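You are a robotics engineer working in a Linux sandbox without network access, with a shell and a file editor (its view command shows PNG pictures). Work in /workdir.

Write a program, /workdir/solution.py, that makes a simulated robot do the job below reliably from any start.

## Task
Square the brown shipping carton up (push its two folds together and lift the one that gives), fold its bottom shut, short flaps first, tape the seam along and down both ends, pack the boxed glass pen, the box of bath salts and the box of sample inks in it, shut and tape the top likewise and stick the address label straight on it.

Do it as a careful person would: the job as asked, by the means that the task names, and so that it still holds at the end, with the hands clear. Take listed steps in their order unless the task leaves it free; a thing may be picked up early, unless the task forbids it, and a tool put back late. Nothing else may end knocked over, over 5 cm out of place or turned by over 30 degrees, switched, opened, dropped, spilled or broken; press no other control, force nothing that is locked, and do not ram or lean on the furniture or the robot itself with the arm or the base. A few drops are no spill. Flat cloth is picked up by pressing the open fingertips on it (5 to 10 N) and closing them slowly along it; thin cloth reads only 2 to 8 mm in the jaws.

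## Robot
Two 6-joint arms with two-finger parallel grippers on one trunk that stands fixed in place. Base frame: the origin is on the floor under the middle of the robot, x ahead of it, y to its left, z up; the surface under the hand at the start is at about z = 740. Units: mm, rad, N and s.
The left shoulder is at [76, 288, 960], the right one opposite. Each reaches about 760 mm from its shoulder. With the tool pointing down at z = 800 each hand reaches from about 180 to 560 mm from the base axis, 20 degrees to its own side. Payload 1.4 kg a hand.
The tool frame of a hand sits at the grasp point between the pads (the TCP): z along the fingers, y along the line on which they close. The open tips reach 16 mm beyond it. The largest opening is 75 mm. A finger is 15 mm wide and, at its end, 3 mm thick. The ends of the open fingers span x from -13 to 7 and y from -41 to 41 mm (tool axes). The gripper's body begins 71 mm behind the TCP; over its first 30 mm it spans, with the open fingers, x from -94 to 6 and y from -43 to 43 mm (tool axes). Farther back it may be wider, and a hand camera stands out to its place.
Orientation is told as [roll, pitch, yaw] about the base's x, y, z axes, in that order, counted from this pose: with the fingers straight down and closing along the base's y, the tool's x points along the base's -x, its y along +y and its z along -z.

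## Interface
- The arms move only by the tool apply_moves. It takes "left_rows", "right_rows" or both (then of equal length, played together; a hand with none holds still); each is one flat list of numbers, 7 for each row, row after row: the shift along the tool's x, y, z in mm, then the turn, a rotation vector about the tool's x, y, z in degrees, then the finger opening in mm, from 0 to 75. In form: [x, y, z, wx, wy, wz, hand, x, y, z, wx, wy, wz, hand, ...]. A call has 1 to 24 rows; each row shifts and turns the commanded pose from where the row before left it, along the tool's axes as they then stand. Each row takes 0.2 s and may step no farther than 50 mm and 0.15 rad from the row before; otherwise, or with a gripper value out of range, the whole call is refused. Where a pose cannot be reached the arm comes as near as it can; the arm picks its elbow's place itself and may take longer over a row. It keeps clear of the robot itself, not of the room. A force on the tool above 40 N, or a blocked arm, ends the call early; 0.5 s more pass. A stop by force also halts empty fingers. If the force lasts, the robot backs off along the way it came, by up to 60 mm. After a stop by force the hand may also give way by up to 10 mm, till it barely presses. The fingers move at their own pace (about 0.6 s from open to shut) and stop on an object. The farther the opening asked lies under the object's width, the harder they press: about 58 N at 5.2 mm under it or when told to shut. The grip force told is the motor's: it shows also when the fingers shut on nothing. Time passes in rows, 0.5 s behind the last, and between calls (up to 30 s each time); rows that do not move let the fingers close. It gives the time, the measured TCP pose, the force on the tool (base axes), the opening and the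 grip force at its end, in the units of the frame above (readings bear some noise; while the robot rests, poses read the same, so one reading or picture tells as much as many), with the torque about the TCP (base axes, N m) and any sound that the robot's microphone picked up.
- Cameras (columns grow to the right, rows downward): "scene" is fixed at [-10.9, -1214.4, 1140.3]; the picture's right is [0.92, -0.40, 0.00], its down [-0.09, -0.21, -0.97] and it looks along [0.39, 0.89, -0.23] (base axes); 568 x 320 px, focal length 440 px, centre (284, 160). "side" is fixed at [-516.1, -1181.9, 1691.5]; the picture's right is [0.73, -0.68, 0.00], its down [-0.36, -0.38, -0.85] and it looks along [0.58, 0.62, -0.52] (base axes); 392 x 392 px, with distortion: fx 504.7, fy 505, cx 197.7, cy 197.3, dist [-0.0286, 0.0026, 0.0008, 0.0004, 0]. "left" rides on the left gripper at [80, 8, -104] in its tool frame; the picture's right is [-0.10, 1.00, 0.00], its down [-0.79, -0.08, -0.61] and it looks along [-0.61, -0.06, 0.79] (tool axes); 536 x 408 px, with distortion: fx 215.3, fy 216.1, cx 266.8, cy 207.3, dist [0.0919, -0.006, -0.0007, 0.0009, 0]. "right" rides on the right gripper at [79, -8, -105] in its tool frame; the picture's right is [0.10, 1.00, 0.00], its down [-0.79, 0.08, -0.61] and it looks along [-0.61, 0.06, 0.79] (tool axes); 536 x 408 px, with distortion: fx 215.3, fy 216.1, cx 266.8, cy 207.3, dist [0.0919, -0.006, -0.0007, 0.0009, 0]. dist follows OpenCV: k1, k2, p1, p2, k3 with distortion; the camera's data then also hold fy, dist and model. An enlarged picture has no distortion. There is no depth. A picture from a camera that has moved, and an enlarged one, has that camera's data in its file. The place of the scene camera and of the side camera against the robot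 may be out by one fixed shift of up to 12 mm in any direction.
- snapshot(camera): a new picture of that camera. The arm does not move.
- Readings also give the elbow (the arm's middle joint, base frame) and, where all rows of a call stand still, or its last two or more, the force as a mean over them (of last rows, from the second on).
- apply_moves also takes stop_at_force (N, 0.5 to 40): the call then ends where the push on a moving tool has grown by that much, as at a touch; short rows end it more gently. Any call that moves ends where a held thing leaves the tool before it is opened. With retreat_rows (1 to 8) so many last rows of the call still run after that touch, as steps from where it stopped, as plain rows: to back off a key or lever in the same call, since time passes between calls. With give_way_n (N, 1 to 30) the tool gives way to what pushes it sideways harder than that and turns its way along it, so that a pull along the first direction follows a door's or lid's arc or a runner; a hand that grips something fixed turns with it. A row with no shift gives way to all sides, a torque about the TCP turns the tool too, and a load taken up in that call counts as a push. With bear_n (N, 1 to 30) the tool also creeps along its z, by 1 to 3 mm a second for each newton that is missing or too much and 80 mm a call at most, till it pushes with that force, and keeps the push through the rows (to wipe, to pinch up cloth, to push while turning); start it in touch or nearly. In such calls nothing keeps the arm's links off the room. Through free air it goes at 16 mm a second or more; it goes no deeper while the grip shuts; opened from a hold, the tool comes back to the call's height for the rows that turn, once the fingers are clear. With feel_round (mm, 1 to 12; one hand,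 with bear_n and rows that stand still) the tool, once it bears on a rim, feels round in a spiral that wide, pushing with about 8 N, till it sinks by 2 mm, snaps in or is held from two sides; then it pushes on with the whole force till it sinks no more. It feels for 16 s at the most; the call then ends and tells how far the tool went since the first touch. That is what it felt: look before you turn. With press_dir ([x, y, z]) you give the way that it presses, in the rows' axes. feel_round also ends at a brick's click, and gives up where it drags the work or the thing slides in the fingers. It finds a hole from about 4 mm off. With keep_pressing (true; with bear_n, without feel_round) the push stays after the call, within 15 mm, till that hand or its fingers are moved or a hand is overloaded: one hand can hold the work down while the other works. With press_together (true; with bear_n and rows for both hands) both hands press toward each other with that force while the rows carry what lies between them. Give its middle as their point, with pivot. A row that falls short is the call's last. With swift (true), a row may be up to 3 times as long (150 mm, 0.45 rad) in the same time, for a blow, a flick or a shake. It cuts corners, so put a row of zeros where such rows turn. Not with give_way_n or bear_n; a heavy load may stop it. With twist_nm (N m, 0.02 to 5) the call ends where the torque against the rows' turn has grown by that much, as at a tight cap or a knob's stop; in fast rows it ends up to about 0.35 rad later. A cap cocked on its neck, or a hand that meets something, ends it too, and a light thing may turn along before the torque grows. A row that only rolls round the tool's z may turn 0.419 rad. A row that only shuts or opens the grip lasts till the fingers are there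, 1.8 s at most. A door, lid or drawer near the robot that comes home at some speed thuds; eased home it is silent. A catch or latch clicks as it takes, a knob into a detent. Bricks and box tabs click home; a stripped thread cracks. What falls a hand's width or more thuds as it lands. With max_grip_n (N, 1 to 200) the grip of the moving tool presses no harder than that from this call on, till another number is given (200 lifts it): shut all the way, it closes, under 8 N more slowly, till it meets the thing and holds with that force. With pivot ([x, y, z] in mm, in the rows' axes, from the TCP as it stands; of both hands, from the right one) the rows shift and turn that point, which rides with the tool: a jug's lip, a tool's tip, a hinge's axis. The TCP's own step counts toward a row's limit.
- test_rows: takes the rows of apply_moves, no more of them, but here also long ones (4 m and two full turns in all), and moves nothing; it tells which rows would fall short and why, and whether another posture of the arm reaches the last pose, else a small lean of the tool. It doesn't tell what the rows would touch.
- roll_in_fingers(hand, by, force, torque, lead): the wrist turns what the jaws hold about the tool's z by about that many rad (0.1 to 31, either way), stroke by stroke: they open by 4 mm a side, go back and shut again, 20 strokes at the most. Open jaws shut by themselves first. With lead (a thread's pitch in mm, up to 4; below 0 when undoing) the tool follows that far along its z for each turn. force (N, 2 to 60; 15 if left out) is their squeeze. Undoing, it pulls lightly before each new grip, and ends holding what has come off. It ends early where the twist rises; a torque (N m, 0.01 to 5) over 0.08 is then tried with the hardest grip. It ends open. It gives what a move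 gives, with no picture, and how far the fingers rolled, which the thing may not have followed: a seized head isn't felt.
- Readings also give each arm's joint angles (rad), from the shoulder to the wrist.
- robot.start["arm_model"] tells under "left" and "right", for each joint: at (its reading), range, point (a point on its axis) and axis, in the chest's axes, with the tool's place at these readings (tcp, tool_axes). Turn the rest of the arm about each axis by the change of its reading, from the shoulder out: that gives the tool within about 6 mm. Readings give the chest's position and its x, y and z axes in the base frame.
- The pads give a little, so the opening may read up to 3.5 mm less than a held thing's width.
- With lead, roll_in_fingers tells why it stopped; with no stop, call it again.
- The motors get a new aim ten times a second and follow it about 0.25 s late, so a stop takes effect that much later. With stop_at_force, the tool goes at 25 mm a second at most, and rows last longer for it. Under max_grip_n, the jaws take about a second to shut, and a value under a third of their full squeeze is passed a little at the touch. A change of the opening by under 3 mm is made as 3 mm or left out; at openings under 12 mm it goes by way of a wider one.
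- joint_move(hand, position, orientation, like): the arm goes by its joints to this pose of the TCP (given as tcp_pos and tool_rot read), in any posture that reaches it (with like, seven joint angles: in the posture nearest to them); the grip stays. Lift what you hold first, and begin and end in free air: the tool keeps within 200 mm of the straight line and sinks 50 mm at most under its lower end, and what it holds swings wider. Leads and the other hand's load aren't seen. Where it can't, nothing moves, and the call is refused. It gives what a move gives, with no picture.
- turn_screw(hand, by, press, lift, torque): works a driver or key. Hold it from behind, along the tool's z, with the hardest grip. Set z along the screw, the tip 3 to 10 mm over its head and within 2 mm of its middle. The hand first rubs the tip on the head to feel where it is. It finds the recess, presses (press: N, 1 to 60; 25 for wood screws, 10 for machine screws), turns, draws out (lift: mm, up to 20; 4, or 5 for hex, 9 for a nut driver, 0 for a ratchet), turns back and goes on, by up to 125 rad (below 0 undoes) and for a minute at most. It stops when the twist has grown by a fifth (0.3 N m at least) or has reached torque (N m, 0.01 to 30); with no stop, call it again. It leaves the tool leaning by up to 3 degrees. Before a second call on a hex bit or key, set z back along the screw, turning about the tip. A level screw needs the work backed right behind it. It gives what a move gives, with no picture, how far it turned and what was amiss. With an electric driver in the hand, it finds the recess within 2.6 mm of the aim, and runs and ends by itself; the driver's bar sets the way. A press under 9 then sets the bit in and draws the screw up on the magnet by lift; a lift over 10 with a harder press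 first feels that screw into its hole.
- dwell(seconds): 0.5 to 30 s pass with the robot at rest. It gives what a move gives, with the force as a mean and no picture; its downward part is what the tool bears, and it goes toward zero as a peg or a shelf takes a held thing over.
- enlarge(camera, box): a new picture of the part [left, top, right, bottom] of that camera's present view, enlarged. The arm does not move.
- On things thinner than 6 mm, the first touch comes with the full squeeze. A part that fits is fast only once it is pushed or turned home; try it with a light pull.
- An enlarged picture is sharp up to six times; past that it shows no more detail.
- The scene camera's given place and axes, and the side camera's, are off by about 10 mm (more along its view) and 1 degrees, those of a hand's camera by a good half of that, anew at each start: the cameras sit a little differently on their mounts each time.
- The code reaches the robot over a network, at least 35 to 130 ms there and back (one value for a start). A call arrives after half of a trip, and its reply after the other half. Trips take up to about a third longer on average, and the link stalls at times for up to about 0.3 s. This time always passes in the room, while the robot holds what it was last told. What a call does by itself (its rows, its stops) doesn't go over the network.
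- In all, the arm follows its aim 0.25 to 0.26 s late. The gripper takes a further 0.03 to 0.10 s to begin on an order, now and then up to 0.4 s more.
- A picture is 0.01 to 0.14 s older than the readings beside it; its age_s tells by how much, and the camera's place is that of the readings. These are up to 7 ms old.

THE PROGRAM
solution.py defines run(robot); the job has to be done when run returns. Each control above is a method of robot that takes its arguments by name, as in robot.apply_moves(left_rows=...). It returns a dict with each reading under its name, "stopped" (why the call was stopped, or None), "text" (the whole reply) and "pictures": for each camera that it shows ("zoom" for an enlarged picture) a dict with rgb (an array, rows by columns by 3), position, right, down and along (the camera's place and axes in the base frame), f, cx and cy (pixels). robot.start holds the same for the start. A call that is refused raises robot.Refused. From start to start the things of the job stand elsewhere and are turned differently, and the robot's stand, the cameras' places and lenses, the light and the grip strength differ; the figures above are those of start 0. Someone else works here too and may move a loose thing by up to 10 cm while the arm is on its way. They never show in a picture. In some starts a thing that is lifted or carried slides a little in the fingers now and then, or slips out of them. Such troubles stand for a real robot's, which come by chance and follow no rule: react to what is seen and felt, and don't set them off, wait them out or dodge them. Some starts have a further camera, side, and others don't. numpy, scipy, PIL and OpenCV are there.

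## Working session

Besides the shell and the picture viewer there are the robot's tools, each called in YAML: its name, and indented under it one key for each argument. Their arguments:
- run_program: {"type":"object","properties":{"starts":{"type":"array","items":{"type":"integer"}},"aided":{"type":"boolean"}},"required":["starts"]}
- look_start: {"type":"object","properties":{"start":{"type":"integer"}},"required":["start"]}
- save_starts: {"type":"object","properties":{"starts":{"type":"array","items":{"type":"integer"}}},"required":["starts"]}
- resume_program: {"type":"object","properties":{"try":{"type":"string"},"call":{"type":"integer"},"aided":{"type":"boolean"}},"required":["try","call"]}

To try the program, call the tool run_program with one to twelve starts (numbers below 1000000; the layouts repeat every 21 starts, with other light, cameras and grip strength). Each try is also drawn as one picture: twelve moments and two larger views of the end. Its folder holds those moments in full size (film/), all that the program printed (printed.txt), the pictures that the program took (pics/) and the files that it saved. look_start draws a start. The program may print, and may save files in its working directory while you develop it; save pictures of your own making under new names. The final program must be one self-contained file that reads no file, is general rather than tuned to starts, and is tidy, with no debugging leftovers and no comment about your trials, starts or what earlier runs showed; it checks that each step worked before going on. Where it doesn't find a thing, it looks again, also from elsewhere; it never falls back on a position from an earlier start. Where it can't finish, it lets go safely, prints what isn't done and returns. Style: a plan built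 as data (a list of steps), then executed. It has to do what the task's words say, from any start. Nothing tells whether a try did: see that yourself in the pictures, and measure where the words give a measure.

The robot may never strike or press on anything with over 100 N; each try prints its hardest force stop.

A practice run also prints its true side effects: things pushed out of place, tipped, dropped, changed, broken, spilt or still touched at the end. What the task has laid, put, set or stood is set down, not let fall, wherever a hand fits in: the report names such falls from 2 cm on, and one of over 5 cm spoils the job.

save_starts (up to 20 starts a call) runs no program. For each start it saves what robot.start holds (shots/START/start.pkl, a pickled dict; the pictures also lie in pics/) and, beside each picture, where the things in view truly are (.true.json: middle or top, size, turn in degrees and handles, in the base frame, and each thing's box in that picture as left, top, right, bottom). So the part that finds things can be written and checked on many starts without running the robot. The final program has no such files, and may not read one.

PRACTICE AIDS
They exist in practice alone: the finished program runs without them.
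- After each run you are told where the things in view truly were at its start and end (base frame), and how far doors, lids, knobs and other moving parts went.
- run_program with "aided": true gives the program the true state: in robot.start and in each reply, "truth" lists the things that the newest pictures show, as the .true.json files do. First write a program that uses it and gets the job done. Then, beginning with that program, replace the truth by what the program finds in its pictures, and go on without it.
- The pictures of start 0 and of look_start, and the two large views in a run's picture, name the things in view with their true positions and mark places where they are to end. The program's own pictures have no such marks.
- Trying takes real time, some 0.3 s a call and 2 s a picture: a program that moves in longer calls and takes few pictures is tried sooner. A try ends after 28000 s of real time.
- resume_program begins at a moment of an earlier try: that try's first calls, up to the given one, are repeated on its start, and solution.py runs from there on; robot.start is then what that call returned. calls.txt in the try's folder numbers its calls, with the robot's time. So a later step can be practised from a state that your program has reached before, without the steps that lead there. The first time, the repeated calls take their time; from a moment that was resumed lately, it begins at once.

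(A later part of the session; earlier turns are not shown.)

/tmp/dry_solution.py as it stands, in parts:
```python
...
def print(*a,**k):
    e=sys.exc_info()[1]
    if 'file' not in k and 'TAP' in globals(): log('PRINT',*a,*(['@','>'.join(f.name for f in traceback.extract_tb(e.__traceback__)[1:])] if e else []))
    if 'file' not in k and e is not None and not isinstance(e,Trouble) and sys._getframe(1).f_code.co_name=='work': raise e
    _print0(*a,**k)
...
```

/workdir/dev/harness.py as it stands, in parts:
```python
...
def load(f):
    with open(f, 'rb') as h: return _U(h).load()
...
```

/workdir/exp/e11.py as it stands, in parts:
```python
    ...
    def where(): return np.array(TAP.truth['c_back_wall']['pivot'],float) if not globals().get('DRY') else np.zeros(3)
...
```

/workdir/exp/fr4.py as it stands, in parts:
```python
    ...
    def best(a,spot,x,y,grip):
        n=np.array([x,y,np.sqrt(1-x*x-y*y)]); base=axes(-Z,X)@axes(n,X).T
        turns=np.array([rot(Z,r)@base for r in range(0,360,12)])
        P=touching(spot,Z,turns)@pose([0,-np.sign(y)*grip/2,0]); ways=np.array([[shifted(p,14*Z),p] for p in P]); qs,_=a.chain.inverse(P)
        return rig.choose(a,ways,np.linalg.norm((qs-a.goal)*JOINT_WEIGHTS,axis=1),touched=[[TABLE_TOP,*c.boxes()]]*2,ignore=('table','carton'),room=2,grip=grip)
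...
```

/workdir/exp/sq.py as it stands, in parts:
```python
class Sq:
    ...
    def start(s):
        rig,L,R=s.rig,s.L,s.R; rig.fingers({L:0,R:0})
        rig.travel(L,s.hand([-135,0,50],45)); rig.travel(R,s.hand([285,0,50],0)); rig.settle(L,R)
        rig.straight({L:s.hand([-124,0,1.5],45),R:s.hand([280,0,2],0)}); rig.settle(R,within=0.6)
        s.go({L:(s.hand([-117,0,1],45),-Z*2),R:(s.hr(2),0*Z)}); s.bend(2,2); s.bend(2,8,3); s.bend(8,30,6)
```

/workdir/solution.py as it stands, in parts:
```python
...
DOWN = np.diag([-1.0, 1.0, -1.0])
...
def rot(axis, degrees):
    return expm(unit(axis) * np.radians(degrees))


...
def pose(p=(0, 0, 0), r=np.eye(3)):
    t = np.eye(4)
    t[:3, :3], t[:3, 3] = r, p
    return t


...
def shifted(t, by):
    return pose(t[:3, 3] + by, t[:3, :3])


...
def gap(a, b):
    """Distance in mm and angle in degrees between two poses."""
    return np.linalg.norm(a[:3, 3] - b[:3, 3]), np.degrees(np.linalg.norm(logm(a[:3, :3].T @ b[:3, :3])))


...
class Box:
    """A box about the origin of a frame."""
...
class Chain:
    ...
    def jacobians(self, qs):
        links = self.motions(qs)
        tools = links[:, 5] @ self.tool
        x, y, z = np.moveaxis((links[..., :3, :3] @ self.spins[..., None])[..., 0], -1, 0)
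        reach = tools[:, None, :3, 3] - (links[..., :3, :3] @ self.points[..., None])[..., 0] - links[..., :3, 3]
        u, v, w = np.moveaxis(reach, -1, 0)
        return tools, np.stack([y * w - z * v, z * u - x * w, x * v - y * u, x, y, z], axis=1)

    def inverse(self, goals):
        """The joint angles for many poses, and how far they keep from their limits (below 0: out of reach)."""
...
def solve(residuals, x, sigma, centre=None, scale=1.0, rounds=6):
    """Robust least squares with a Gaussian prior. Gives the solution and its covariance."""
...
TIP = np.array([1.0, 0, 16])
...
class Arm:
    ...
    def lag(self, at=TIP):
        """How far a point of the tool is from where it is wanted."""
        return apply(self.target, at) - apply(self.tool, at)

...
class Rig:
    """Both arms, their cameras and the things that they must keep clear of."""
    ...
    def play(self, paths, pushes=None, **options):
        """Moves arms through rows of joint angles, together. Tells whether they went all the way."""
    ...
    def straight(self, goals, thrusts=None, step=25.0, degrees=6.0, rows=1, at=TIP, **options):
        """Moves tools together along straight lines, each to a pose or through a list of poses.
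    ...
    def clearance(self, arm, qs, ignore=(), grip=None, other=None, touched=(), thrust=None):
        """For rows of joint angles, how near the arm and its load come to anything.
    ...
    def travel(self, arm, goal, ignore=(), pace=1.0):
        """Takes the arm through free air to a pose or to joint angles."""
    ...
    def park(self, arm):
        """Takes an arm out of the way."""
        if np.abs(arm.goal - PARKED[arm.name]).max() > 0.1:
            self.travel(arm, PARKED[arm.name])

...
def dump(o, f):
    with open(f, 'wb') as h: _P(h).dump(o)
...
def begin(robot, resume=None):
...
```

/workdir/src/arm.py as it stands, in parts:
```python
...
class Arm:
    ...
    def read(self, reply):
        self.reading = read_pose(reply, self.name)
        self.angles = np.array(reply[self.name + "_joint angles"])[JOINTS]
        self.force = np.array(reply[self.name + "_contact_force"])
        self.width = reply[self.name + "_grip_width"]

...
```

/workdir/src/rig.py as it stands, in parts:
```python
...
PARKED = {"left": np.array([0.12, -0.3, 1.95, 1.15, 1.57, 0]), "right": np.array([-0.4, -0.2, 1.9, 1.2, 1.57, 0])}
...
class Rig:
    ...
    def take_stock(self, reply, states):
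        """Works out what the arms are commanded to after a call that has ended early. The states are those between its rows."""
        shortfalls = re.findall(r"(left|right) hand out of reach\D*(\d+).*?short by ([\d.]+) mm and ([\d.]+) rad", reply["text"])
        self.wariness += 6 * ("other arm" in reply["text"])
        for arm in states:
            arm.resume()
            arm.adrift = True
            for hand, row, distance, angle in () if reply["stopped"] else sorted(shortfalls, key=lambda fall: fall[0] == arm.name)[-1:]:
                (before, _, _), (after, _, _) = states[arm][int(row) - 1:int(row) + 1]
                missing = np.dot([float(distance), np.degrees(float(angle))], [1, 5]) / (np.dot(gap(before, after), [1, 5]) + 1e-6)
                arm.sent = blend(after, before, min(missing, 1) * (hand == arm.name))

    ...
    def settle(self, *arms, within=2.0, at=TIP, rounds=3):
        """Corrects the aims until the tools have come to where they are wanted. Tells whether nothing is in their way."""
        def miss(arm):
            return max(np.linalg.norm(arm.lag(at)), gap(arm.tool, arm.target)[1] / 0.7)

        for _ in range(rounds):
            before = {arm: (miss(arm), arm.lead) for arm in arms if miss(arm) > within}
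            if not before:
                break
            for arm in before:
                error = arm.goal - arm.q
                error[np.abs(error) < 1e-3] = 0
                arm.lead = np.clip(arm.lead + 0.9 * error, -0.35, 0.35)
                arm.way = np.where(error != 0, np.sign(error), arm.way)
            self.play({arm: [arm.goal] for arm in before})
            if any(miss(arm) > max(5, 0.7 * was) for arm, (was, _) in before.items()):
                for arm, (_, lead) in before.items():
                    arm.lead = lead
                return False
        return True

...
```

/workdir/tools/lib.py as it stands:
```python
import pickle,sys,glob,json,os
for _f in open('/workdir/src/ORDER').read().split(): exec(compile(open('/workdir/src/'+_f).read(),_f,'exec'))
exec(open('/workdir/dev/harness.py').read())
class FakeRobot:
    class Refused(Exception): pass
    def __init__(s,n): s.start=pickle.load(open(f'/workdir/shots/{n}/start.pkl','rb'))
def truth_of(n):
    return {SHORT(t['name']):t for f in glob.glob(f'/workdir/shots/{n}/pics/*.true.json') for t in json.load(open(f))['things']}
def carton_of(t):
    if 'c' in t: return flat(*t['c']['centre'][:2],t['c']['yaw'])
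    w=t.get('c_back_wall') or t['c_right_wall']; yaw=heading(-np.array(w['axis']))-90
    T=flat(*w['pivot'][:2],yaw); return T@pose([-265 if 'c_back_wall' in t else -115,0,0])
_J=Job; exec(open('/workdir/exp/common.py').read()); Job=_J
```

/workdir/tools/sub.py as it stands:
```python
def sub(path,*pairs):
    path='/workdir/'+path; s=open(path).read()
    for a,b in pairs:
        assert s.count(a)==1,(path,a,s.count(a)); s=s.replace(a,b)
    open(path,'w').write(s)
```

```bash
cd /workdir && cat build.sh && cat > exp/settle.py <<'EOF'
CREEP=np.radians([.05,.08,.15,.2,.08,.12])
def miss(arm): return max(np.linalg.norm(arm.lag(TIP)), gap(arm.tool, arm.target)[1] / 0.7)
def stepA(arm):
    error = arm.goal - arm.q
    error[np.abs(error) < 1e-3] = 0
    arm.lead = arm.lead + 0.9 * error
    arm.way = np.where(error != 0, np.sign(error), arm.way)
def damped(arm,error,lam):
    J=arm.chain.jacobians(arm.goal)[1][0]*np.c_[[1,1,1,60,60,60]]
    return J.T@np.linalg.solve(J@J.T+lam**2*np.eye(6),J@error)
def stepB(arm):
    step=damped(arm,arm.goal-arm.q-CREEP*arm.way,40)
    back=step*arm.way<0
    step[back&(np.abs(step)<np.radians(.15))]=0
    arm.lead=arm.lead+np.where(back,.55,.85)*step
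    arm.way=np.where(step!=0,np.sign(step),arm.way)
SD=np.radians([.1,.25,.35,.35,.18,.2])
def stepC(arm):
    from scipy.optimize import nnls
    J=arm.chain.jacobians(arm.goal)[1][0]*np.c_[[1,1,1,60,60,60]]
    e=J@(arm.goal-arm.q-CREEP*arm.way); w=np.where(arm.way==0,1,arm.way); best=None
    for flips in product((0,1),repeat=6):
        f=np.array(flips); s=w*(1-2*f)
        x,r=nnls(np.vstack([J*s,35*np.eye(6)]),np.r_[e,np.zeros(6)])
        c=r**2+((np.linalg.norm(J,axis=0)*SD*f)**2).sum()*.5
        if best is None or c<best[0]: best=c,x*s,s,f
    _,step,s,f=best
    arm.lead=arm.lead+np.where(f,.6,.9)*step; arm.way=s.astype(float)
def stepD(arm): pass
def run(robot):
    begin(robot); rig=Rig(TAP); rng=np.random.default_rng(int(abs(robot.start['left_tcp_pos'][0])*10)); out=[]
    rig.obstacles['x']=[Box(pose(),[0,-1000,700],[1200,1000,860]),Box(pose(),[0,330,700],[1200,1000,1500]),Box(pose(),[640,-1000,700],[1200,1000,1500])]
    rig.park(rig.left); arm=rig.right
    for k in range(64):
        while True:
            T=pose([rng.uniform(280,620),rng.uniform(-700,-100),rng.uniform(920,960)],rot(Z,rng.uniform(-90,90))@rot(Y,rng.uniform(-35,10))@DOWN)
            qs,sl=arm.chain.inverse([T,shifted(T,50*Z)])
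            if sl.min()>.03 and rig.clearance(arm,qs).min()>25 and (np.degrees(qs[0,2])<65)==(k//4%2==0): break
        rig.travel(arm,qs[1]); rig.straight({arm:T},step=15)
        ms=[miss(arm)]
        for r in range(3):
            (stepA,stepB,stepC,stepD)[k%4](arm); rig.play({arm:[arm.goal]}); ms.append(miss(arm))
        out.append((k%4,k//4%2,*ms))
    pickle.dump(out,open('out.pkl','wb'))
EOF
./build.sh dev/aid.py exp/settle.py && tail -3 solution.py
```

```text
#!/bin/bash
# build.sh [extra files...]: sources + harness + extras -> solution.py ; no extras = final program
cd /workdir
python3 - "$@" <<'P'
import sys,re
parts=[open('src/'+f).read().strip('\n') for f in open('src/ORDER').read().split()]
if len(sys.argv)>1: parts+=[open(f).read().strip('\n') for f in ['dev/harness.py']+sys.argv[1:]]
s='\n\n\n'.join(parts)+'\n'
if len(sys.argv)==1: s=re.sub(r'\n *self\.note\(.*','',s)
compile(s,'solution.py','exec'); open(__import__('os').environ.get('OUT','solution.py'),'w').write(s)
P
            (stepA,stepB,stepC,stepD)[k%4](arm); rig.play({arm:[arm.goal]}); ms.append(miss(arm))
        out.append((k%4,k//4%2,*ms))
    pickle.dump(out,open('out.pkl','wb'))
```

run_program:
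  starts: [2,8]
  aided: true

```text
start 2: the program crashed; ended at 0 s after 0 calls; force stops 0; side effects: none; picture: runs/083_start2/film.png
truly, at the start (base frame, mm): brown shipping carton middle [435.0, -143.0, 742.0], turned -103.0 degrees; boxed glass pen middle [244.0, 52.0, 756.0], turned -89.0 degrees; brown shipping carton inside top [387.0, -132.0, 818.0], turned -103.0 degrees; box of bath salts middle [368.0, 183.0, 760.0], turned 29.0 degrees; box of sample inks middle [393.0, 74.0, 762.0], turned -153.0 degrees; address label middle [499.0, 68.0, 815.0], turned -99.0 degrees; brown shipping carton front bottom flap middle [344.0, -123.0, 742.0], turned to 0.0 degrees (shut 90.0, open 0.0); brown shipping carton back bottom flap middle [311.0, -269.0, 751.0], turned to 0.0 degrees (shut 90.0, open 0.0); brown shipping carton left bottom flap middle [356.0, -85.0, 748.0], turned to 0.0 degrees (shut 90.0, open 0.0); brown shipping carton back wall middle [403.0, -289.0, 751.0], turned to 178.0 degrees (shut 90.0, open 0.0); brown shipping carton left wall middle [444.0, -104.0, 748.0], turned to 2.0 degrees (shut 90.0, open 0.0); brown shipping carton right bottom flap middle [306.0, -309.0, 744.0], turned to -0.0 degrees (shut 90.0, open 0.0); brown shipping carton right wall middle [394.0, -329.0, 744.0], turned to 2.0 degrees (shut 90.0, open 0.0); brown shipping carton front top flap middle [527.0, -163.0, 742.0], turned to 0.0 degrees (shut 90.0, open 0.0); brown shipping carton back top flap middle [494.0, -310.0, 751.0], turned to 0.0 degrees (shut 90.0, open 0.0); brown shipping carton left top flap middle [532.0, -123.0, 748.0], turned to 0.0 degrees (shut 90.0, open 0.0)
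truly, at the end (base frame, mm): brown shipping carton middle [435.0, -143.0, 742.0], turned -103.0 degrees; boxed glass pen middle [244.0, 52.0, 756.0], turned -89.0 degrees; brown shipping carton inside top [387.0, -132.0, 818.0], turned -103.0 degrees; box of bath salts middle [368.0, 183.0, 760.0], turned 29.0 degrees; box of sample inks middle [393.0, 74.0, 762.0], turned -153.0 degrees; address label middle [499.0, 68.0, 815.0], turned -99.0 degrees; brown shipping carton front bottom flap middle [344.0, -123.0, 742.0], turned to 0.0 degrees (shut 90.0, open 0.0); brown shipping carton back bottom flap middle [311.0, -269.0, 751.0], turned to 0.0 degrees (shut 90.0, open 0.0); brown shipping carton left bottom flap middle [356.0, -85.0, 748.0], turned to 0.0 degrees (shut 90.0, open 0.0); brown shipping carton back wall middle [403.0, -289.0, 751.0], turned to 178.0 degrees (shut 90.0, open 0.0); brown shipping carton left wall middle [444.0, -104.0, 748.0], turned to 2.0 degrees (shut 90.0, open 0.0); brown shipping carton right bottom flap middle [306.0, -309.0, 744.0], turned to -0.0 degrees (shut 90.0, open 0.0); brown shipping carton right wall middle [394.0, -329.0, 744.0], turned to 2.0 degrees (shut 90.0, open 0.0); brown shipping carton front top flap middle [527.0, -163.0, 742.0], turned to 0.0 degrees (shut 90.0, open 0.0); brown shipping carton back top flap middle [494.0, -310.0, 751.0], turned to 0.0 degrees (shut 90.0, open 0.0); brown shipping carton left top flap middle [532.0, -123.0, 748.0], turned to 0.0 degrees (shut 90.0, open 0.0)
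truly, parts that move: brown shipping carton front bottom flap turns from 90 (shut) to 0 (open) degrees: 0 at the start, 0 to 0 on the way, 0 at the end; brown shipping carton back bottom flap turns from 90 (shut) to 0 (open) degrees: 0 at the start, 0 to 0 on the way, 0 at the end; brown shipping carton left bottom flap turns from 90 (shut) to 0 (open) degrees: 0 at the start, 0 to 0 on the way, 0 at the end; brown shipping carton back wall turns from 90 (shut) to 0 (open) degrees: 178 at the start, 178 to 178 on the way, 178 at the end; brown shipping carton left wall turns from 90 (shut) to 0 (open) degrees: 2 at the start, 2 to 2 on the way, 2 at the end; brown shipping carton right bottom flap turns from 90 (shut) to 0 (open) degrees: -0 at the start, -0 to -0 on the way, -0 at the end; brown shipping carton right wall turns from 90 (shut) to 0 (open) degrees: 2 at the start, 2 to 2 on the way, 2 at the end; brown shipping carton front top flap turns from 90 (shut) to 0 (open) degrees: 0 at the start, 0 to 0 on the way, 0 at the end
Traceback (most recent call last):
  File "solution.py", line 3327, in run
    rig.park(rig.left); arm=rig.right
    ~~~~~~~~^^^^^^^^^^
  File "solution.py", line 1126, in park
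    self.travel(arm, PARKED[arm.name])
    ~~~~~~~~~~~^^^^^^^^^^^^^^^^^^^^^^^
  File "solution.py", line 1121, in travel
    raise Trouble(f"the {arm.name} arm finds no free way")
<run_path>.Trouble: the left arm finds no free way

start 8: the program ran to its end; ended at 419 s after 321 calls; force stops 0; side effects: none; picture: runs/083_start8/film.png
truly, at the start (base frame, mm): brown shipping carton middle [441.0, -200.0, 742.0], turned -69.0 degrees; boxed glass pen middle [366.0, 121.0, 756.0], turned -86.0 degrees; brown shipping carton inside top [395.0, -218.0, 818.0], turned -69.0 degrees; box of bath salts middle [471.0, 168.0, 760.0], turned 174.0 degrees; box of sample inks middle [463.0, 37.0, 762.0], turned 16.0 degrees; address label middle [606.0, 124.0, 815.0], turned -71.0 degrees; brown shipping carton left bottom flap middle [343.0, -195.0, 748.0], turned to 0.0 degrees (shut 90.0, open 0.0); brown shipping carton front bottom flap middle [353.0, -234.0, 742.0], turned to 0.0 degrees (shut 90.0, open 0.0); brown shipping carton left wall middle [427.0, -163.0, 748.0], turned to 2.0 degrees (shut 90.0, open 0.0); brown shipping carton back bottom flap middle [407.0, -374.0, 751.0], turned to 0.0 degrees (shut 90.0, open 0.0); brown shipping carton back wall middle [494.0, -340.0, 751.0], turned to 178.0 degrees (shut 90.0, open 0.0); brown shipping carton right bottom flap middle [425.0, -410.0, 744.0], turned to -0.0 degrees (shut 90.0, open 0.0); brown shipping carton left top flap middle [511.0, -131.0, 748.0], turned to 0.0 degrees (shut 90.0, open 0.0); brown shipping carton front top flap middle [529.0, -167.0, 742.0], turned to 0.0 degrees (shut 90.0, open 0.0); brown shipping carton back top flap middle [582.0, -307.0, 751.0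], turned to 0.0 degrees (shut 90.0, open 0.0); red tape gun middle [509.0, -514.0, 769.0], turned 3.0 degrees
truly, at the end (base frame, mm): brown shipping carton middle [441.0, -200.0, 742.0], turned -69.0 degrees; boxed glass pen middle [366.0, 121.0, 756.0], turned -86.0 degrees; brown shipping carton inside top [395.0, -218.0, 818.0], turned -69.0 degrees; box of bath salts middle [471.0, 168.0, 760.0], turned 174.0 degrees; box of sample inks middle [463.0, 37.0, 762.0], turned 16.0 degrees; address label middle [606.0, 124.0, 815.0], turned -71.0 degrees; brown shipping carton back bottom flap middle [407.0, -374.0, 751.0], turned to 0.0 degrees (shut 90.0, open 0.0); brown shipping carton front bottom flap middle [353.0, -234.0, 742.0], turned to 0.0 degrees (shut 90.0, open 0.0); brown shipping carton back wall middle [494.0, -340.0, 751.0], turned to 178.0 degrees (shut 90.0, open 0.0); brown shipping carton left bottom flap middle [343.0, -195.0, 748.0], turned to 0.0 degrees (shut 90.0, open 0.0); brown shipping carton right bottom flap middle [425.0, -410.0, 744.0], turned to -0.0 degrees (shut 90.0, open 0.0); brown shipping carton left wall middle [427.0, -163.0, 748.0], turned to 2.0 degrees (shut 90.0, open 0.0); brown shipping carton back top flap middle [582.0, -307.0, 751.0], turned to 0.0 degrees (shut 90.0, open 0.0); brown shipping carton front top flap middle [529.0, -167.0, 742.0], turned to 0.0 degrees (shut 90.0, open 0.0); brown shipping carton left top flap middle [511.0, -131.0, 748.0], turned to 0.0 degrees (shut 90.0, open 0.0); red tape gun middle [509.0, -514.0, 769.0], turned 3.0 degrees
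truly, parts that move: brown shipping carton left bottom flap turns from 90 (shut) to 0 (open) degrees: 0 at the start, 0 to 0 on the way, 0 at the end; brown shipping carton front bottom flap turns from 90 (shut) to 0 (open) degrees: 0 at the start, 0 to 0 on the way, 0 at the end; brown shipping carton left wall turns from 90 (shut) to 0 (open) degrees: 2 at the start, 2 to 2 on the way, 2 at the end; brown shipping carton back bottom flap turns from 90 (shut) to 0 (open) degrees: 0 at the start, 0 to 0 on the way, 0 at the end; brown shipping carton back wall turns from 90 (shut) to 0 (open) degrees: 178 at the start, 178 to 178 on the way, 178 at the end; brown shipping carton right bottom flap turns from 90 (shut) to 0 (open) degrees: -0 at the start, -0 to -0 on the way, -0 at the end; brown shipping carton left top flap turns from 90 (shut) to 0 (open) degrees: 0 at the start, 0 to 0 on the way, 0 at the end; brown shipping carton front top flap turns from 90 (shut) to 0 (open) degrees: 0 at the start, 0 to 0 on the way, 0 at the end
```

```bash
cd /workdir && python3 - <<'EOF'
import pickle,numpy as np
np.set_printoptions(precision=1,suppress=True,linewidth=200)
o=np.array(pickle.load(open('runs/083_start8/out.pkl','rb')))
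for s in (0,1):
  for a in range(4):
    m=o[(o[:,0]==a)&(o[:,1]==s)][:,2:]
    print('stretched' if s==0 else 'ordinary','ABCD'[a],'rms',np.sqrt((m**2).mean(0)),'max',m.max(0))
EOF
```

```text
stretched A rms [2.7 2.7 1.4 3.1] max [3.9 3.4 2.2 5.2]
stretched B rms [3.1 3.5 3.2 2. ] max [4.5 5.7 5.4 3.7]
stretched C rms [2.1 2.  1.9 1.3] max [3.  3.  3.  1.9]
stretched D rms [2.9 2.9 2.9 3. ] max [4.2 4.2 4.2 4.2]
ordinary A rms [2.3 2.  2.  2. ] max [3.  2.8 3.5 2.7]
ordinary B rms [1.9 2.9 2.8 2.2] max [2.3 4.5 4.1 3. ]
ordinary C rms [2.1 1.6 2.  1.9] max [2.6 2.4 3.4 2.6]
ordinary D rms [2.  1.8 1.8 1.8] max [3.2 2.8 2.8 2.8]
```

```bash
cd /workdir && python3 - <<'EOF'
exec(open('/workdir/tools/sub.py').read())
sub('src/rig.py',('''        def miss(arm):
            return max(np.linalg.norm(arm.lag(at)), gap(arm.tool, arm.target)[1] / 0.7)

        for _ in range(rounds):
            before = {arm: (miss(arm), arm.lead) for arm in arms if miss(arm) > within}
''','''        for _ in range(rounds):
            before = {arm: (arm.lag(at), arm.lead) for arm in arms
                      if max(np.linalg.norm(arm.lag(at)), gap(arm.tool, arm.target)[1] / 0.7) > within}
'''),
('''                error[np.abs(error) < 1e-3] = 0
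                arm.lead = np.clip(arm.lead + 0.9 * error, -0.35, 0.35)
''','''                error[np.abs(error) < 2e-3] = 0
                arm.lead = np.clip(arm.lead + np.where(error * arm.way < 0, 0.5, 0.8) * error, -0.35, 0.35)
'''),
('''            if any(miss(arm) > max(5, 0.7 * was) for arm, (was, _) in before.items()):''',
'''            if any(lag @ lag > 25 and arm.lag(at) @ lag > 0.75 * lag @ lag for arm, (lag, _) in before.items()):'''),
('''            self.travel(arm, PARKED[arm.name])
''','''            arm.adrift = True
            self.travel(arm, PARKED[arm.name])
'''))
EOF
sed -n 993,1022p runs/082_start1/trace.txt | cut -c1-200; cat tools/looks.py; ls runs/082_start1/looks | tail -22 | tr '\n' ' '; cat src/things.py
```

```text
993 1697s +2.0 travel><lambda>>_ | l [292 271 997] e[ 0.4 -0.6  2. ] 0.7d L0.0 F[3 0 4] w15 
994 1698s +0.8 fingers><lambda>>_ | r [ 434 -242  906] e[ 4.9  0.4 -0.7] 1.0d L0.0 F[-3  1  0] w56 
995 1702s +1.9 travel><lambda>>_ | r [ 312 -705  807] e[10.4 -1.  -1. ] 0.8d L0.0 F[-2  6  1] w56 
996 1703s +0.4 settle><lambda>>_ | r [ 302 -704  803] e[-0.1  0.3 -5.1] 0.5d L1.7 F[ 3 -8  0] w56 
997 1704s +0.4 settle><lambda>>_ | r [ 302 -706  808] e[ 0.5 -1.5  0.3] 0.2d L2.0 F[ 1 -5 -1] w56 
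998 0s +0.6 look><lambda>>_ | r [ 302 -706  808] e[ 0.5 -1.5  0.3] 0.2d L2.0 F[ 1 -5 -1] w56 
999 1706s +0.8 fingers><lambda>>_ | r [ 302 -706  808] e[-0.2 -1.7  0.3] 0.2d L2.0 F[ 2 -5  0] w56 
1000 1706s +0.5 travel><lambda>>_ | r [ 324 -697  809] e[7.7 0.9 1.7] 0.8d L0.0 F[-3  3  0] w56 
1001 1707s +0.5 settle><lambda>>_ | r [ 321 -700  809] e[ 4.7 -1.9  1.7] 0.7d L1.1 F[0 2 0] w56 
1002 1708s +0.5 settle><lambda>>_ | r [ 315 -700  806] e[-0.5 -1.8 -1.8] 0.3d L2.2 F[ 2 -5  0] w56 
1003 1709s +0.5 settle><lambda>>_ | r [ 315 -696  806] e[-0.6  1.7 -1.8] 0.7d L2.5 F[ 3 -6  0] w56 
1004 0s +0.6 look><lambda>>_ | r [ 315 -696  806] e[-0.6  1.7 -1.8] 0.7d L2.5 F[ 3 -6  0] w56 
1005 1711s +1.0 straight><lambda>>_ | r [ 320 -701  793] e[ 2.2 -4.  33.5] 0.6d L0.9 F[-4  4 13] w56 
1006 1712s +0.8 settle><lambda>>_ | r [ 318 -701  791] e[ 0.7 -4.  31.5] 2.2d L5.2 F[-4 -2 25] w56 
1007 1713s +1.0 fingers><lambda>>_ | r [ 319 -701  792] e[ 1.9 -3.5 32.8] 2.2d L0.9 F[-6  6 12] w56 
1008 1714s +0.8 straight><lambda>>_ | r [ 320 -701  806] e[ 2.8 -3.4 -1.8] 0.8d L0.8 F[-1  3 -2] w56 
1009 0s +0.6 look><lambda>>_ | r [ 320 -701  806] e[ 2.8 -3.4 -1.8] 0.8d L0.8 F[-1  3 -2] w56 
1010 1716s +0.8 recover><lambda>>_ 
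1011 1717s +0.5 withdraw><lambda>>_ | l [291 271 997] e[-0.3 -0.3  1.6] 0.6d L0.0 F[ 3 -1  3] w15 
1012 1718s +0.6 withdraw><lambda>>_ | r [ 332 -707  820] e[10.7 -6.3 13.3] 2.0d L0.0 F[-2  5  1] w56 
1013 1719s +0.7 withdraw><lambda>>_ | r [ 320 -734  836] e[10.5 -2.1 -0.3] 1.2d L0.0 F[ 0 -1  0] w56 
1014 1721s +0.6 fingers><lambda>>_ | r [ 319 -735  836] e[10.1 -2.4 -0.3] 1.2d L0.0 F[-2  5  0] w56 
1015 1722s +0.7 travel><lambda>>_ | r [ 324 -701  805] e[11.5 -1.9 -2.2] 1.0d L0.0 F[ 3 -8 -1] w56 
1016 1723s +0.5 settle><lambda>>_ | r [ 313 -697  804] e[ 0.2  2.7 -3.4] 0.7d L2.7 F[ 3 -6 -2] w56 
1017 1724s +0.6 settle><lambda>>_ | r [ 312 -700  808] e[-0.3 -0.7  0.3] 0.3d L2.7 F[  4 -11  -1] w56 
1018 0s +0.5 look><lambda>>_ | r [ 312 -700  808] e[-0.3 -0.7  0.3] 0.3d L2.7 F[  4 -11  -1] w56 
1019 1726s +0.9 straight><lambda>>_ | r [ 320 -697  793] e[ 0.2 -0.7 33.4] 0.8d L0.6 F[-5  3 14] w56 
1020 1727s +0.6 settle><lambda>>_ | r [ 319 -698  792] e[-0.  -1.6 32.1] 2.3d L5.1 F[-7  2 25] w56 
1021 1728s +0.8 fingers><lambda>>_ | r [ 319 -698  793] e[-0.4 -1.5 33.2] 2.3d L0.6 F[-6  6 14] w56 
1022 1729s +0.6 straight><lambda>>_ | r [ 326 -700  807] e[ 6.3 -2.9 -0.9] 0.5d L0.6 F[ 2 -6 -1] w56 
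# looks.py RUN n1 n2 ... : sheet of saved looks -> /tmp/m.png
import sys
exec(open('/workdir/tools/lib.py').read())
d=glob.glob('/workdir/runs/'+sys.argv[1])[0]; ns=[int(a) for a in sys.argv[2:]]
sheet([load(f'{d}/looks/{n:04d}.pkl').rgb.astype(np.uint8) for n in ns],min(len(ns),int(os.environ.get('C',2))))
0938.pkl 0940.pkl 0942.pkl 0945.pkl 0946.pkl 0988.pkl 0990.pkl 0992.pkl 0998.pkl 1004.pkl 1009.pkl 1018.pkl 1023.pkl 1031.pkl 1033.pkl 1039.pkl 1044.pkl 1049.pkl 1059.pkl 1064.pkl 1074.pkl 1080.pkl # ----------------------------------------------------------------------------------------------------------------------
# Loose things
# ----------------------------------------------------------------------------------------------------------------------


class Thing:
    """A loose thing. Its frame lies in its middle, with x along it and z up as it lies on the table.

    Its grasp is the pose of the tool that holds it, in its frame."""

    yaws = np.arange(0, 180, 15)

    def __init__(self, name, colour, parts, weight, width, squeeze):
        self.name, self.colour, self.parts = name, colour, np.array(parts, float)
        self.weight, self.width, self.squeeze = weight, width, squeeze
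        self.size = self.parts[:, 1].max(axis=0) - self.parts[:, 0].min(axis=0)
        self.frame = self.grasp = self.seen_grasp = self.home = None

    def boxes(self, frame):
        return [Box(frame, low, high) for low, high in self.parts]

    def marks(self, frame):
        """The parts that have its colour."""
        return self.boxes(frame)

    def shades(self, frame):
        """Other parts of it, which may hide those."""
        return []

    def balls(self):
        return np.vstack([box.balls(24) for box in self.boxes(np.eye(4))])

    def span(self, frames, way):
        """For frames of it, how far it stretches along a direction."""
        return np.abs(way @ frames[..., :3, :3]) @ self.size

    def lying(self, x, y, yaw):
        return flat(x, y, yaw, TABLE - self.parts[:, 0, 2].min())


def boxed(name, colour, size, weight):
    return Thing(name, colour, [[np.multiply(size, -0.5), np.multiply(size, 0.5)]], weight, size[1], 15)


class Gun(Thing):
    """The tape gun as it lies on its side: x points to its nose, y to its roll."""

    yaws = np.arange(0, 360, 15)

    def __init__(self):
        parts = [[[-153, -29, -16], [-15, -5, 16]], [[-12, -42, -29], [90, 58, 29]], [[90, -60, -29], [152, -18, 29]]]
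        super().__init__("tape gun", "red", parts, 5.6, 22, 200)

    def marks(self, frame):
        return disc(frame @ pose([38, 7.5, 0]), 35.5, 22.5, 23.5, 8) + [Box(frame, [-153, -28, -14], [-22, -6.5, 14])]

    def shades(self, frame):
        return disc(frame @ pose([38, 7.5, 0]), 54, -26, 21, 4)

    def balls(self):
        roll = [[39 + 33 * np.cos(a), 8 + 33 * np.sin(a), z, 22] for a in np.arange(8) * np.pi / 4 for z in (-10, 10)]
        nose = [[x, y, z, 15] for x, y in ((140, -48), (115, -28), (130, -25)) for z in (-16, 16)]
        return np.array(roll + nose + [[x, -17, 0, 17] for x in range(-138, -10, 20)], float)


def disc(frame, radius, low, high, count):
    """Boxes that together make a round slab."""
    half = radius * np.tan(np.pi / 2 / count)
    return [Box(nudged(frame, [0, 0, 180 * k / count]), [-radius, -half, low], [radius, half, high]) for k in range(count)]


class Label(Thing):
    """The label on its feeder, with x pointing away from the end that juts out."""

    yaws = np.arange(-48, 49, 12)

    def __init__(self):
        super().__init__("label", "white", [[[-35, -60, -75], [85, 60, 0]], [[-58, -39, -3], [0, 39, 1]]], 0, 0, 200)

    def marks(self, frame):
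        return [Box(frame, [-57, -38, -0.2], [57, 38, 0.2])]


def gun_grasp(toward_nose, lean, roll=0.0):
    """A grasp of the gun's handle from above, with the hand's camera toward its nose or away from it."""
    if toward_nose:
        return pose([-34, -17, -8], rot(Y, lean) @ axes(-Z, X))
    return pose([-42 - abs(lean - 30) * (2 if lean > 30 else 0.67), -17, -7 + abs(roll) / 8], rot(X, -roll) @ rot(Y, -lean) @ DOWN)


def box_grasp(thing, flipped=False, lean=0.0, roll=0.0, off_centre=0.0, depth=15.0):
    """A grasp across a box from above, with the hand's camera toward its x or, flipped, away from it."""
    turned, height = rot(Z, 180 * flipped), max(thing.size[2] - depth, 22 + 0.5 * abs(roll))
    return pose(turned @ [off_centre, 0, height - thing.size[2] / 2], turned @ rot(X, roll) @ rot(Y, lean) @ axes(-Z, X))
```

```bash
cd /workdir && python3 tools/looks.py 082_start1 998 1004 1009 1031
```

```text
(no output)
```

View /tmp/m.png

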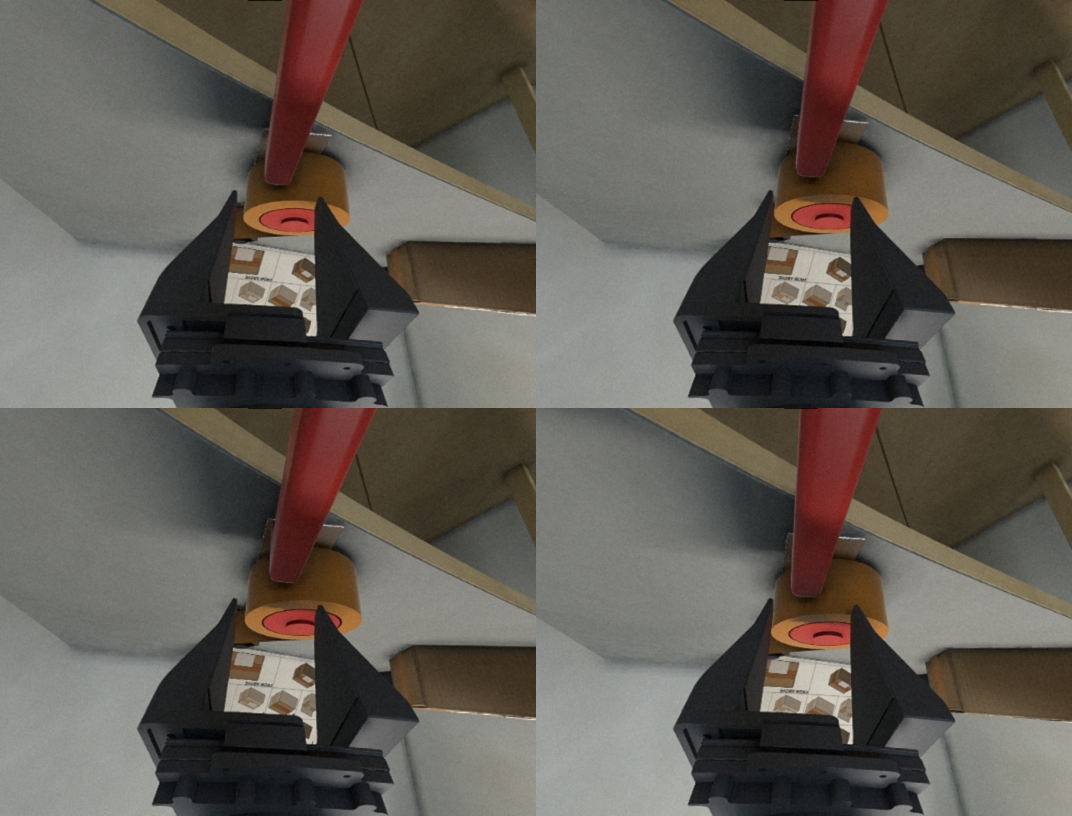

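```bash
cd /workdir && cat src/sight.py
```

```text
# ----------------------------------------------------------------------------------------------------------------------
# Finding things in pictures
# ----------------------------------------------------------------------------------------------------------------------

TABLE_SIZE = np.array([700.0, 1300])
AREAS = [("left", (250, 550), (-50, 420)), ("left", (450, 780), (-120, 380)), ("right", (250, 600), (-780, -420)),
         ("right", (450, 800), (-780, -250)), ("right", (250, 700), (-450, 0))]


def steps_across(picture, image, frames, length):
    """For each frame, by how much an image of the table grows across a line along the frame's y, summed along that line."""
    points = frames[:, None] @ np.array([[side, y, 0, 1] for side in (-7, 7) for y in np.linspace(0, length, 60)])[..., None]
    points = points[..., :3, 0].reshape(len(frames), 2, -1, 3)
    steps = np.diff(sample(cv2.blur(image, (3, 3)), picture.pixels(points)), axis=1)[:, 0]
    return (np.clip(steps, -0.1, 0.1) * picture.shows(points).all(axis=1)).sum(axis=1)


def find_table(pictures, nearest):
    """The frame at the near right corner of the table, on which something lies at this distance ahead."""
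    fronts = np.array([flat(x, -250, yaw) @ pose(-650 * Y) for x in np.arange(120, nearest + 25, 4) for yaw in np.arange(-4, 4.1, 0.8)])
    front = fronts[sum(steps_across(picture, picture.like("grey") / 4, fronts, 1200) for picture in pictures).argmax()]
    corners = np.array([front @ pose(Y * y) for y in np.arange(-160, 161, 5)])
    sides = sum(np.abs(steps_across(picture, channel, corners @ flat(0, y, -90, 0), 600)) for picture in pictures
                for channel in np.moveaxis(np.log(picture.colour), -1, 0) for y in (0, TABLE_SIZE[1]))
    return corners[sides.argmax()]


def board_face(frame):
    return [Box(frame @ pose(r=rot(Y, 28)), [0, -210, 0], [3, 210, 300])]


def find_board(pictures, table):
    """The frame in the middle of the foot of the board with the instructions, or None."""
    frames = [nudged(table, [450, TABLE_SIZE[1] / 2, yaw]) for yaw in (-6, 0, 6)]
    frame = sweep(pictures[::2], "white", board_face, frames, 180, 15)
    fit = fit_outline(pictures, "white", lambda x: board_face(nudged(frame, x)), [15, 15, 5], searches=(12, 6, 3))
    return nudged(frame, fit.x) if fit.share > 0.5 and fit.count > 100 else None


def room_boxes(table, board):
    """The board with its stand, and the wall beyond the table's left edge."""
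    return [Box(board @ pose(r=rot(Y, 28)), [-6, -218, -20], [40, 218, 310]), Box(board, [90, -218, 0], [300, 218, 200]),
            Box(table, [-600, TABLE_SIZE[1] + 70, -700], [900, 1700, 1300])]


def best_views(pictures, points, count=2):
    """The pictures that show most of these points from nearest."""
    def worth(picture):
        return picture.shows(points).mean() ** 2 / np.linalg.norm(points.mean(axis=0) - picture.frame[:3, 3])
    return [picture for picture in sorted(pictures, key=worth, reverse=True)[:count] if worth(picture) > 0]


def refined(thing, pictures, frame, others=()):
    """Where a thing lies that is expected within 15 mm of a frame, or None."""
    pictures = best_views(pictures, np.vstack([box.corners() for box in thing.marks(frame)[-2:]]))
    if not pictures:
        return None
    frame = sweep(pictures, thing.colour, thing.marks, [nudged(frame, [0, 0, yaw]) for yaw in (0, -5, 5, -10, 10)], 12, 4)
    fit = fit_outline(pictures, thing.colour, lambda x: thing.marks(nudged(frame, x)), [15, 15, 10], [*others, *thing.shades(frame)])
    return nudged(frame, fit.x) if fit.share > 0.72 and fit.count > 20 and fit.spread.max() < 2.5 else None


def found_near(thing, pictures, frame, reach, others=()):
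    """Where a thing lies that may be turned in any way, within so many mm of a frame, or None."""
    views = best_views(pictures, frame[:3, 3] + SIGNS * [reach, reach, 0], 3)
    frame = sweep(views, thing.colour, thing.marks, [nudged(frame, [0, 0, yaw]) for yaw in thing.yaws], reach, 10)
    return refined(thing, pictures, frame, others)


def fit_grasp(picture, thing, grasp):
    """The grasp, near to this one, in which a hand's picture shows the thing that it holds; or None."""
    for _ in range(2):
        frame = picture.tool @ inv(grasp)
        fit = fit_outline([picture], thing.colour, lambda x: thing.marks(frame @ grasp @ twist(x) @ inv(grasp)),
                          [4, 1, 4, 0.5, 2.5, 0.5], thing.shades(frame), (7, 4, 3))
        grasp = grasp @ inv(twist(fit.x))
    return grasp if fit.share > 0.8 and fit.count > 12 else None


def patches(picture, colour, height, others):
    """The patches of a colour that may be things with their tops at this height, as their numbers of pixels and their middles."""
    mask = (picture.like(colour) > (0.85 if colour == "white" else 0.6)) & ~picture.hidden
    _, _, stats, middles = cv2.connectedComponentsWithStats(mask.astype(np.uint8))
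    counts, middles, eye = stats[:, cv2.CC_STAT_AREA], picture.on_plane(np.nan_to_num(middles), height), picture.frame[:3, 3]
    areas = counts * (((middles - eye) @ picture.frame[:3, 2]) / picture.focal[0]) ** 2
    good = (counts > 50) & (areas > 700) & (areas < 22000) & np.all([box.entry(eye, middles - eye) > 1.3 for box in others], axis=0)
    return list(zip(counts[good], middles[good]))


def varied(carton, x):
    """The carton shifted on the table, turned, sheared and with its flaps bent, by the numbers in x."""
    result = carton.copy(corner=carton.corner + x[3]).at(carton.site + x[:3])
    result.flaps = {flap: angle + by for (flap, angle), by in zip(carton.flaps.items(), x[4:])}
    return result


def fit_carton(pictures, carton, others):
    """Lays the carton's outline on pictures. Gives the carton and the fit."""
    loose = 4.0 if carton.corner > 8 else 0.1
    spread = [15, 15, 6, 2 * loose, *(loose if angle < 70 else 0.1 for angle in carton.flaps.values())]
    fit = fit_outline(pictures, "card", lambda x: varied(carton, x).boxes(), spread, others)
    return varied(carton, fit.x), fit


def flap_angle(pictures, carton, flap, expected):
    """The angle at which the free edges of a flap lie best on edges in the pictures, and whether they show well there."""
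    angles, half = np.arange(-20, 111, 1.5), (WIDTH if flap[0] in SHORT_WALLS else LENGTH) / 2 - 3
    rim = [[x, 0, FLAP] for x in np.linspace(6 - half, half - 6, 14)] + [[x, 0, z] for x in (-half, half) for z in np.linspace(30, FLAP - 4, 7)]
    points, onward = np.array([[apply(carton.flap(*flap, angle), rim + step) for angle in angles] for step in (0 * Z, np.repeat([X, Z], 14, axis=0))])
    others, scores = [box for name, box in carton.panels().items() if name != flap], 0
    for picture in pictures:
        eye, pixels = picture.frame[:3, 3], picture.pixels(points)
        shown = picture.shows(points) & ~np.any([box.entry(eye, points - eye) < 0.98 for box in others], axis=0)
        across = unit(picture.pixels(onward) - pixels)[..., None, ::-1] * [-1, 1]
        profiles = sample(cv2.GaussianBlur(picture.brightness, (0, 0), 0.7), pixels[..., None, :] + np.c_[-3:4] * across)
        scores += np.where(shown, np.minimum(np.abs(np.diff(profiles)).max(axis=-1) / 0.3, 1), 0.33).mean(axis=1) / len(pictures)
    best = (gaussian_filter1d(scores, 1) + 0.05 * np.exp(-((angles - expected) / 10) ** 2)).argmax()
    return angles[best], scores[best] > 0.42


class Sight:
    """Finds the things on the table, and the carton, with the hands' cameras."""

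    def __init__(self, rig):
        self.rig, self.table = rig, None

    def on_table(self, points, margin=0.0):
        local = apply(inv(self.table), points)[..., :2]
        return ((local > margin) & (local < TABLE_SIZE - margin)).all(axis=-1)

    def place(self, thing, frame):
        thing.frame = frame
        self.rig.obstacles[thing.name] = thing.boxes(frame)

    def scan(self, hand, xs, ys):
        """A picture of a part of the table."""
        points = np.array([[x, y, TABLE + 20] for x in np.linspace(*xs, 4) for y in np.linspace(*ys, 4)])
        return self.rig.watch(getattr(self.rig, hand), points, (280, 480), (45, 90))

    def spot(self, thing, pictures):
        """Searches pictures for a thing anywhere on the table. Gives its frame, or None."""
        found = [patch for picture in pictures for patch in patches(picture, thing.colour, TABLE + thing.size[2], self.rig.obstacles["room"])]
        tried = []
        for _, near in sorted(found, key=lambda patch: -patch[0]):
            if len(tried) < 5 and self.on_table(near, -30) and all(np.linalg.norm(near - place) > 50 for place in tried):
                tried.append(near)
                frame = found_near(thing, pictures, thing.lying(*near[:2], 0), max(0.35 * thing.size[0], 50), self.rig.besides(thing.name, "unseen"))
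                if frame is not None:
                    return frame
        return None

    def search(self, thing, pictures=()):
        """Finds a thing in these pictures or else in new ones, first of the place where it was."""
        areas = AREAS * 2
        if thing.frame is not None:
            x, y = thing.frame[:2, 3]
            areas = [("left" if y > -100 else "right", (x - 130, x + 130), (y - 130, y + 130))] * 2 + AREAS
        frame = self.spot(thing, pictures)
        if frame is None:
            frame = first((self.spot(thing, [self.scan(*area)]) for area in areas), f"the {thing.name} is not found")
        self.place(thing, frame)

    def relook(self, arm, thing):
        """Looks at a thing from where the hand is. Tells whether it lies where it was thought to."""
        before, pictures = thing.frame, [self.rig.look(arm)]
        frame = refined(thing, pictures, before, self.rig.besides(thing.name, "unseen"))
        if frame is None:
            self.search(thing, pictures)
        else:
            self.place(thing, frame)
        distance, angle = gap(before, thing.frame)
        return frame is not None and distance < 7 and angle < 5

    def inspect(self, arm, thing):
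        """Looks at a thing from above."""
        self.rig.watch(arm, thing.marks(thing.frame)[0].corners(), (150, 230), (55, 85))
        self.relook(arm, thing)

    def grasp_of(self, arm, thing):
        """How the hand's camera sees it hold a thing, or None."""
        picture, grasp = self.rig.look(arm), thing.grasp if thing.seen_grasp is None else thing.seen_grasp
        found = fit_grasp(picture, thing, grasp)
        if found is None and thing.seen_grasp is not None:
            frames = [picture.tool @ pose(r=rot(Y, angle)) @ inv(grasp) for angle in (0, -6, 6, -12, 12, -20, 20)]
            frame = sweep([picture], thing.colour, thing.marks, frames, 21, 3, picture.tool[:3, [0, 2]].T)
            found = fit_grasp(picture, thing, inv(frame) @ picture.tool)
        return found

    def carton_in(self, pictures, guesses):
        """The carton as these pictures show it, or None. It is taken to be much like one of the guesses."""
        others, best = self.rig.besides("carton"), (0.7, None)
        for reach, step, yaws in ((20, 5, range(-6, 7, 3)), (140, 14, range(-42, 43, 7))):
            for guess in guesses:
                frames = [guess.at(guess.site + [0, 0, yaw]).frame for yaw in yaws]
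                frame = sweep(pictures, "card", lambda frame: guess.copy(frame).boxes(), frames, reach, step)
                carton, fit = fit_carton(pictures, guess.copy(frame), others)
                if fit.count > 60 and fit.share > best[0]:
                    best = fit.share, carton
                if best[0] > 0.88:
                    break
            if best[1]:
                return best[1]
        return None

    def measure(self, guesses, flaps=()):
        """Finds the carton, and the angles of these flaps, in a picture of each hand's camera."""
        found = None
        for farther in (0, 50, 110):
            pictures = [self.rig.watch(arm, guesses[0].corners(), (290 + farther, 400 + farther), (40, 75)) for arm in self.rig.arms]
            carton = self.carton_in(pictures, guesses)
            if carton:
                found, sure = carton, {}
                for flap in flaps:
                    carton.flaps[flap], sure[flap] = flap_angle(pictures, carton, flap, guesses[0].flaps[flap])
                if all(sure.values()):
                    break
        return first([found], "the carton is not found")

    def taped(self, carton):
        """Whether tape, which is redder than the card, runs along the whole seam and down both ends."""
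        seam = seam_of(carton)
        for arm in self.rig.arms:
            end = -arm.side * (LENGTH / 2 + BOARD)
            stations = np.array([[x, 0, 0] for x in np.linspace(0, 0.92 * end, 6)] + [[end, 0, -z] for z in (12, 20, 28)])
            points = apply(seam, stations + np.multiply.outer([-7, 7, -48, 48], Y)[:, None])
            bearing, seen = heading(seam[:3, 0] * end), np.zeros(len(stations), bool)
            for elevations, swing in (((25, 48), 45), ((45, 62), 35), ((15, 35), 65), ((30, 70), 70)):
                picture = self.rig.watch(arm, points[:, 2:].reshape(-1, 3), (190, 330), elevations, (bearing - swing, bearing + swing))
                redness = sample(cv2.blur(picture.tint[..., 0], (3, 3)), picture.pixels(points))
                seen |= picture.shows(points).all(axis=0) & (redness[:2].min(axis=0) > redness[2:].mean(axis=0) + 0.045)
                if seen.all():
                    break
            if seen.sum() < len(seen) - 1:
                return False
        return True

    def inside(self, arm, thing, carton):
        """Whether a thing shows through the carton's opening."""
        picture, mouth = self.rig.look(arm), seam_of(carton)
        v, u = np.nonzero((picture.like(thing.colour) > 0.5) & ~picture.hidden)
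        if len(u) < 150:
            return False
        places = apply(inv(mouth), picture.on_plane(np.column_stack([u, v]), thing.frame[2, 3] + thing.size[2] / 2))
        return (np.abs(places[:, :2]) < [LENGTH / 2, WIDTH / 2]).all(axis=1).sum() > 150
```

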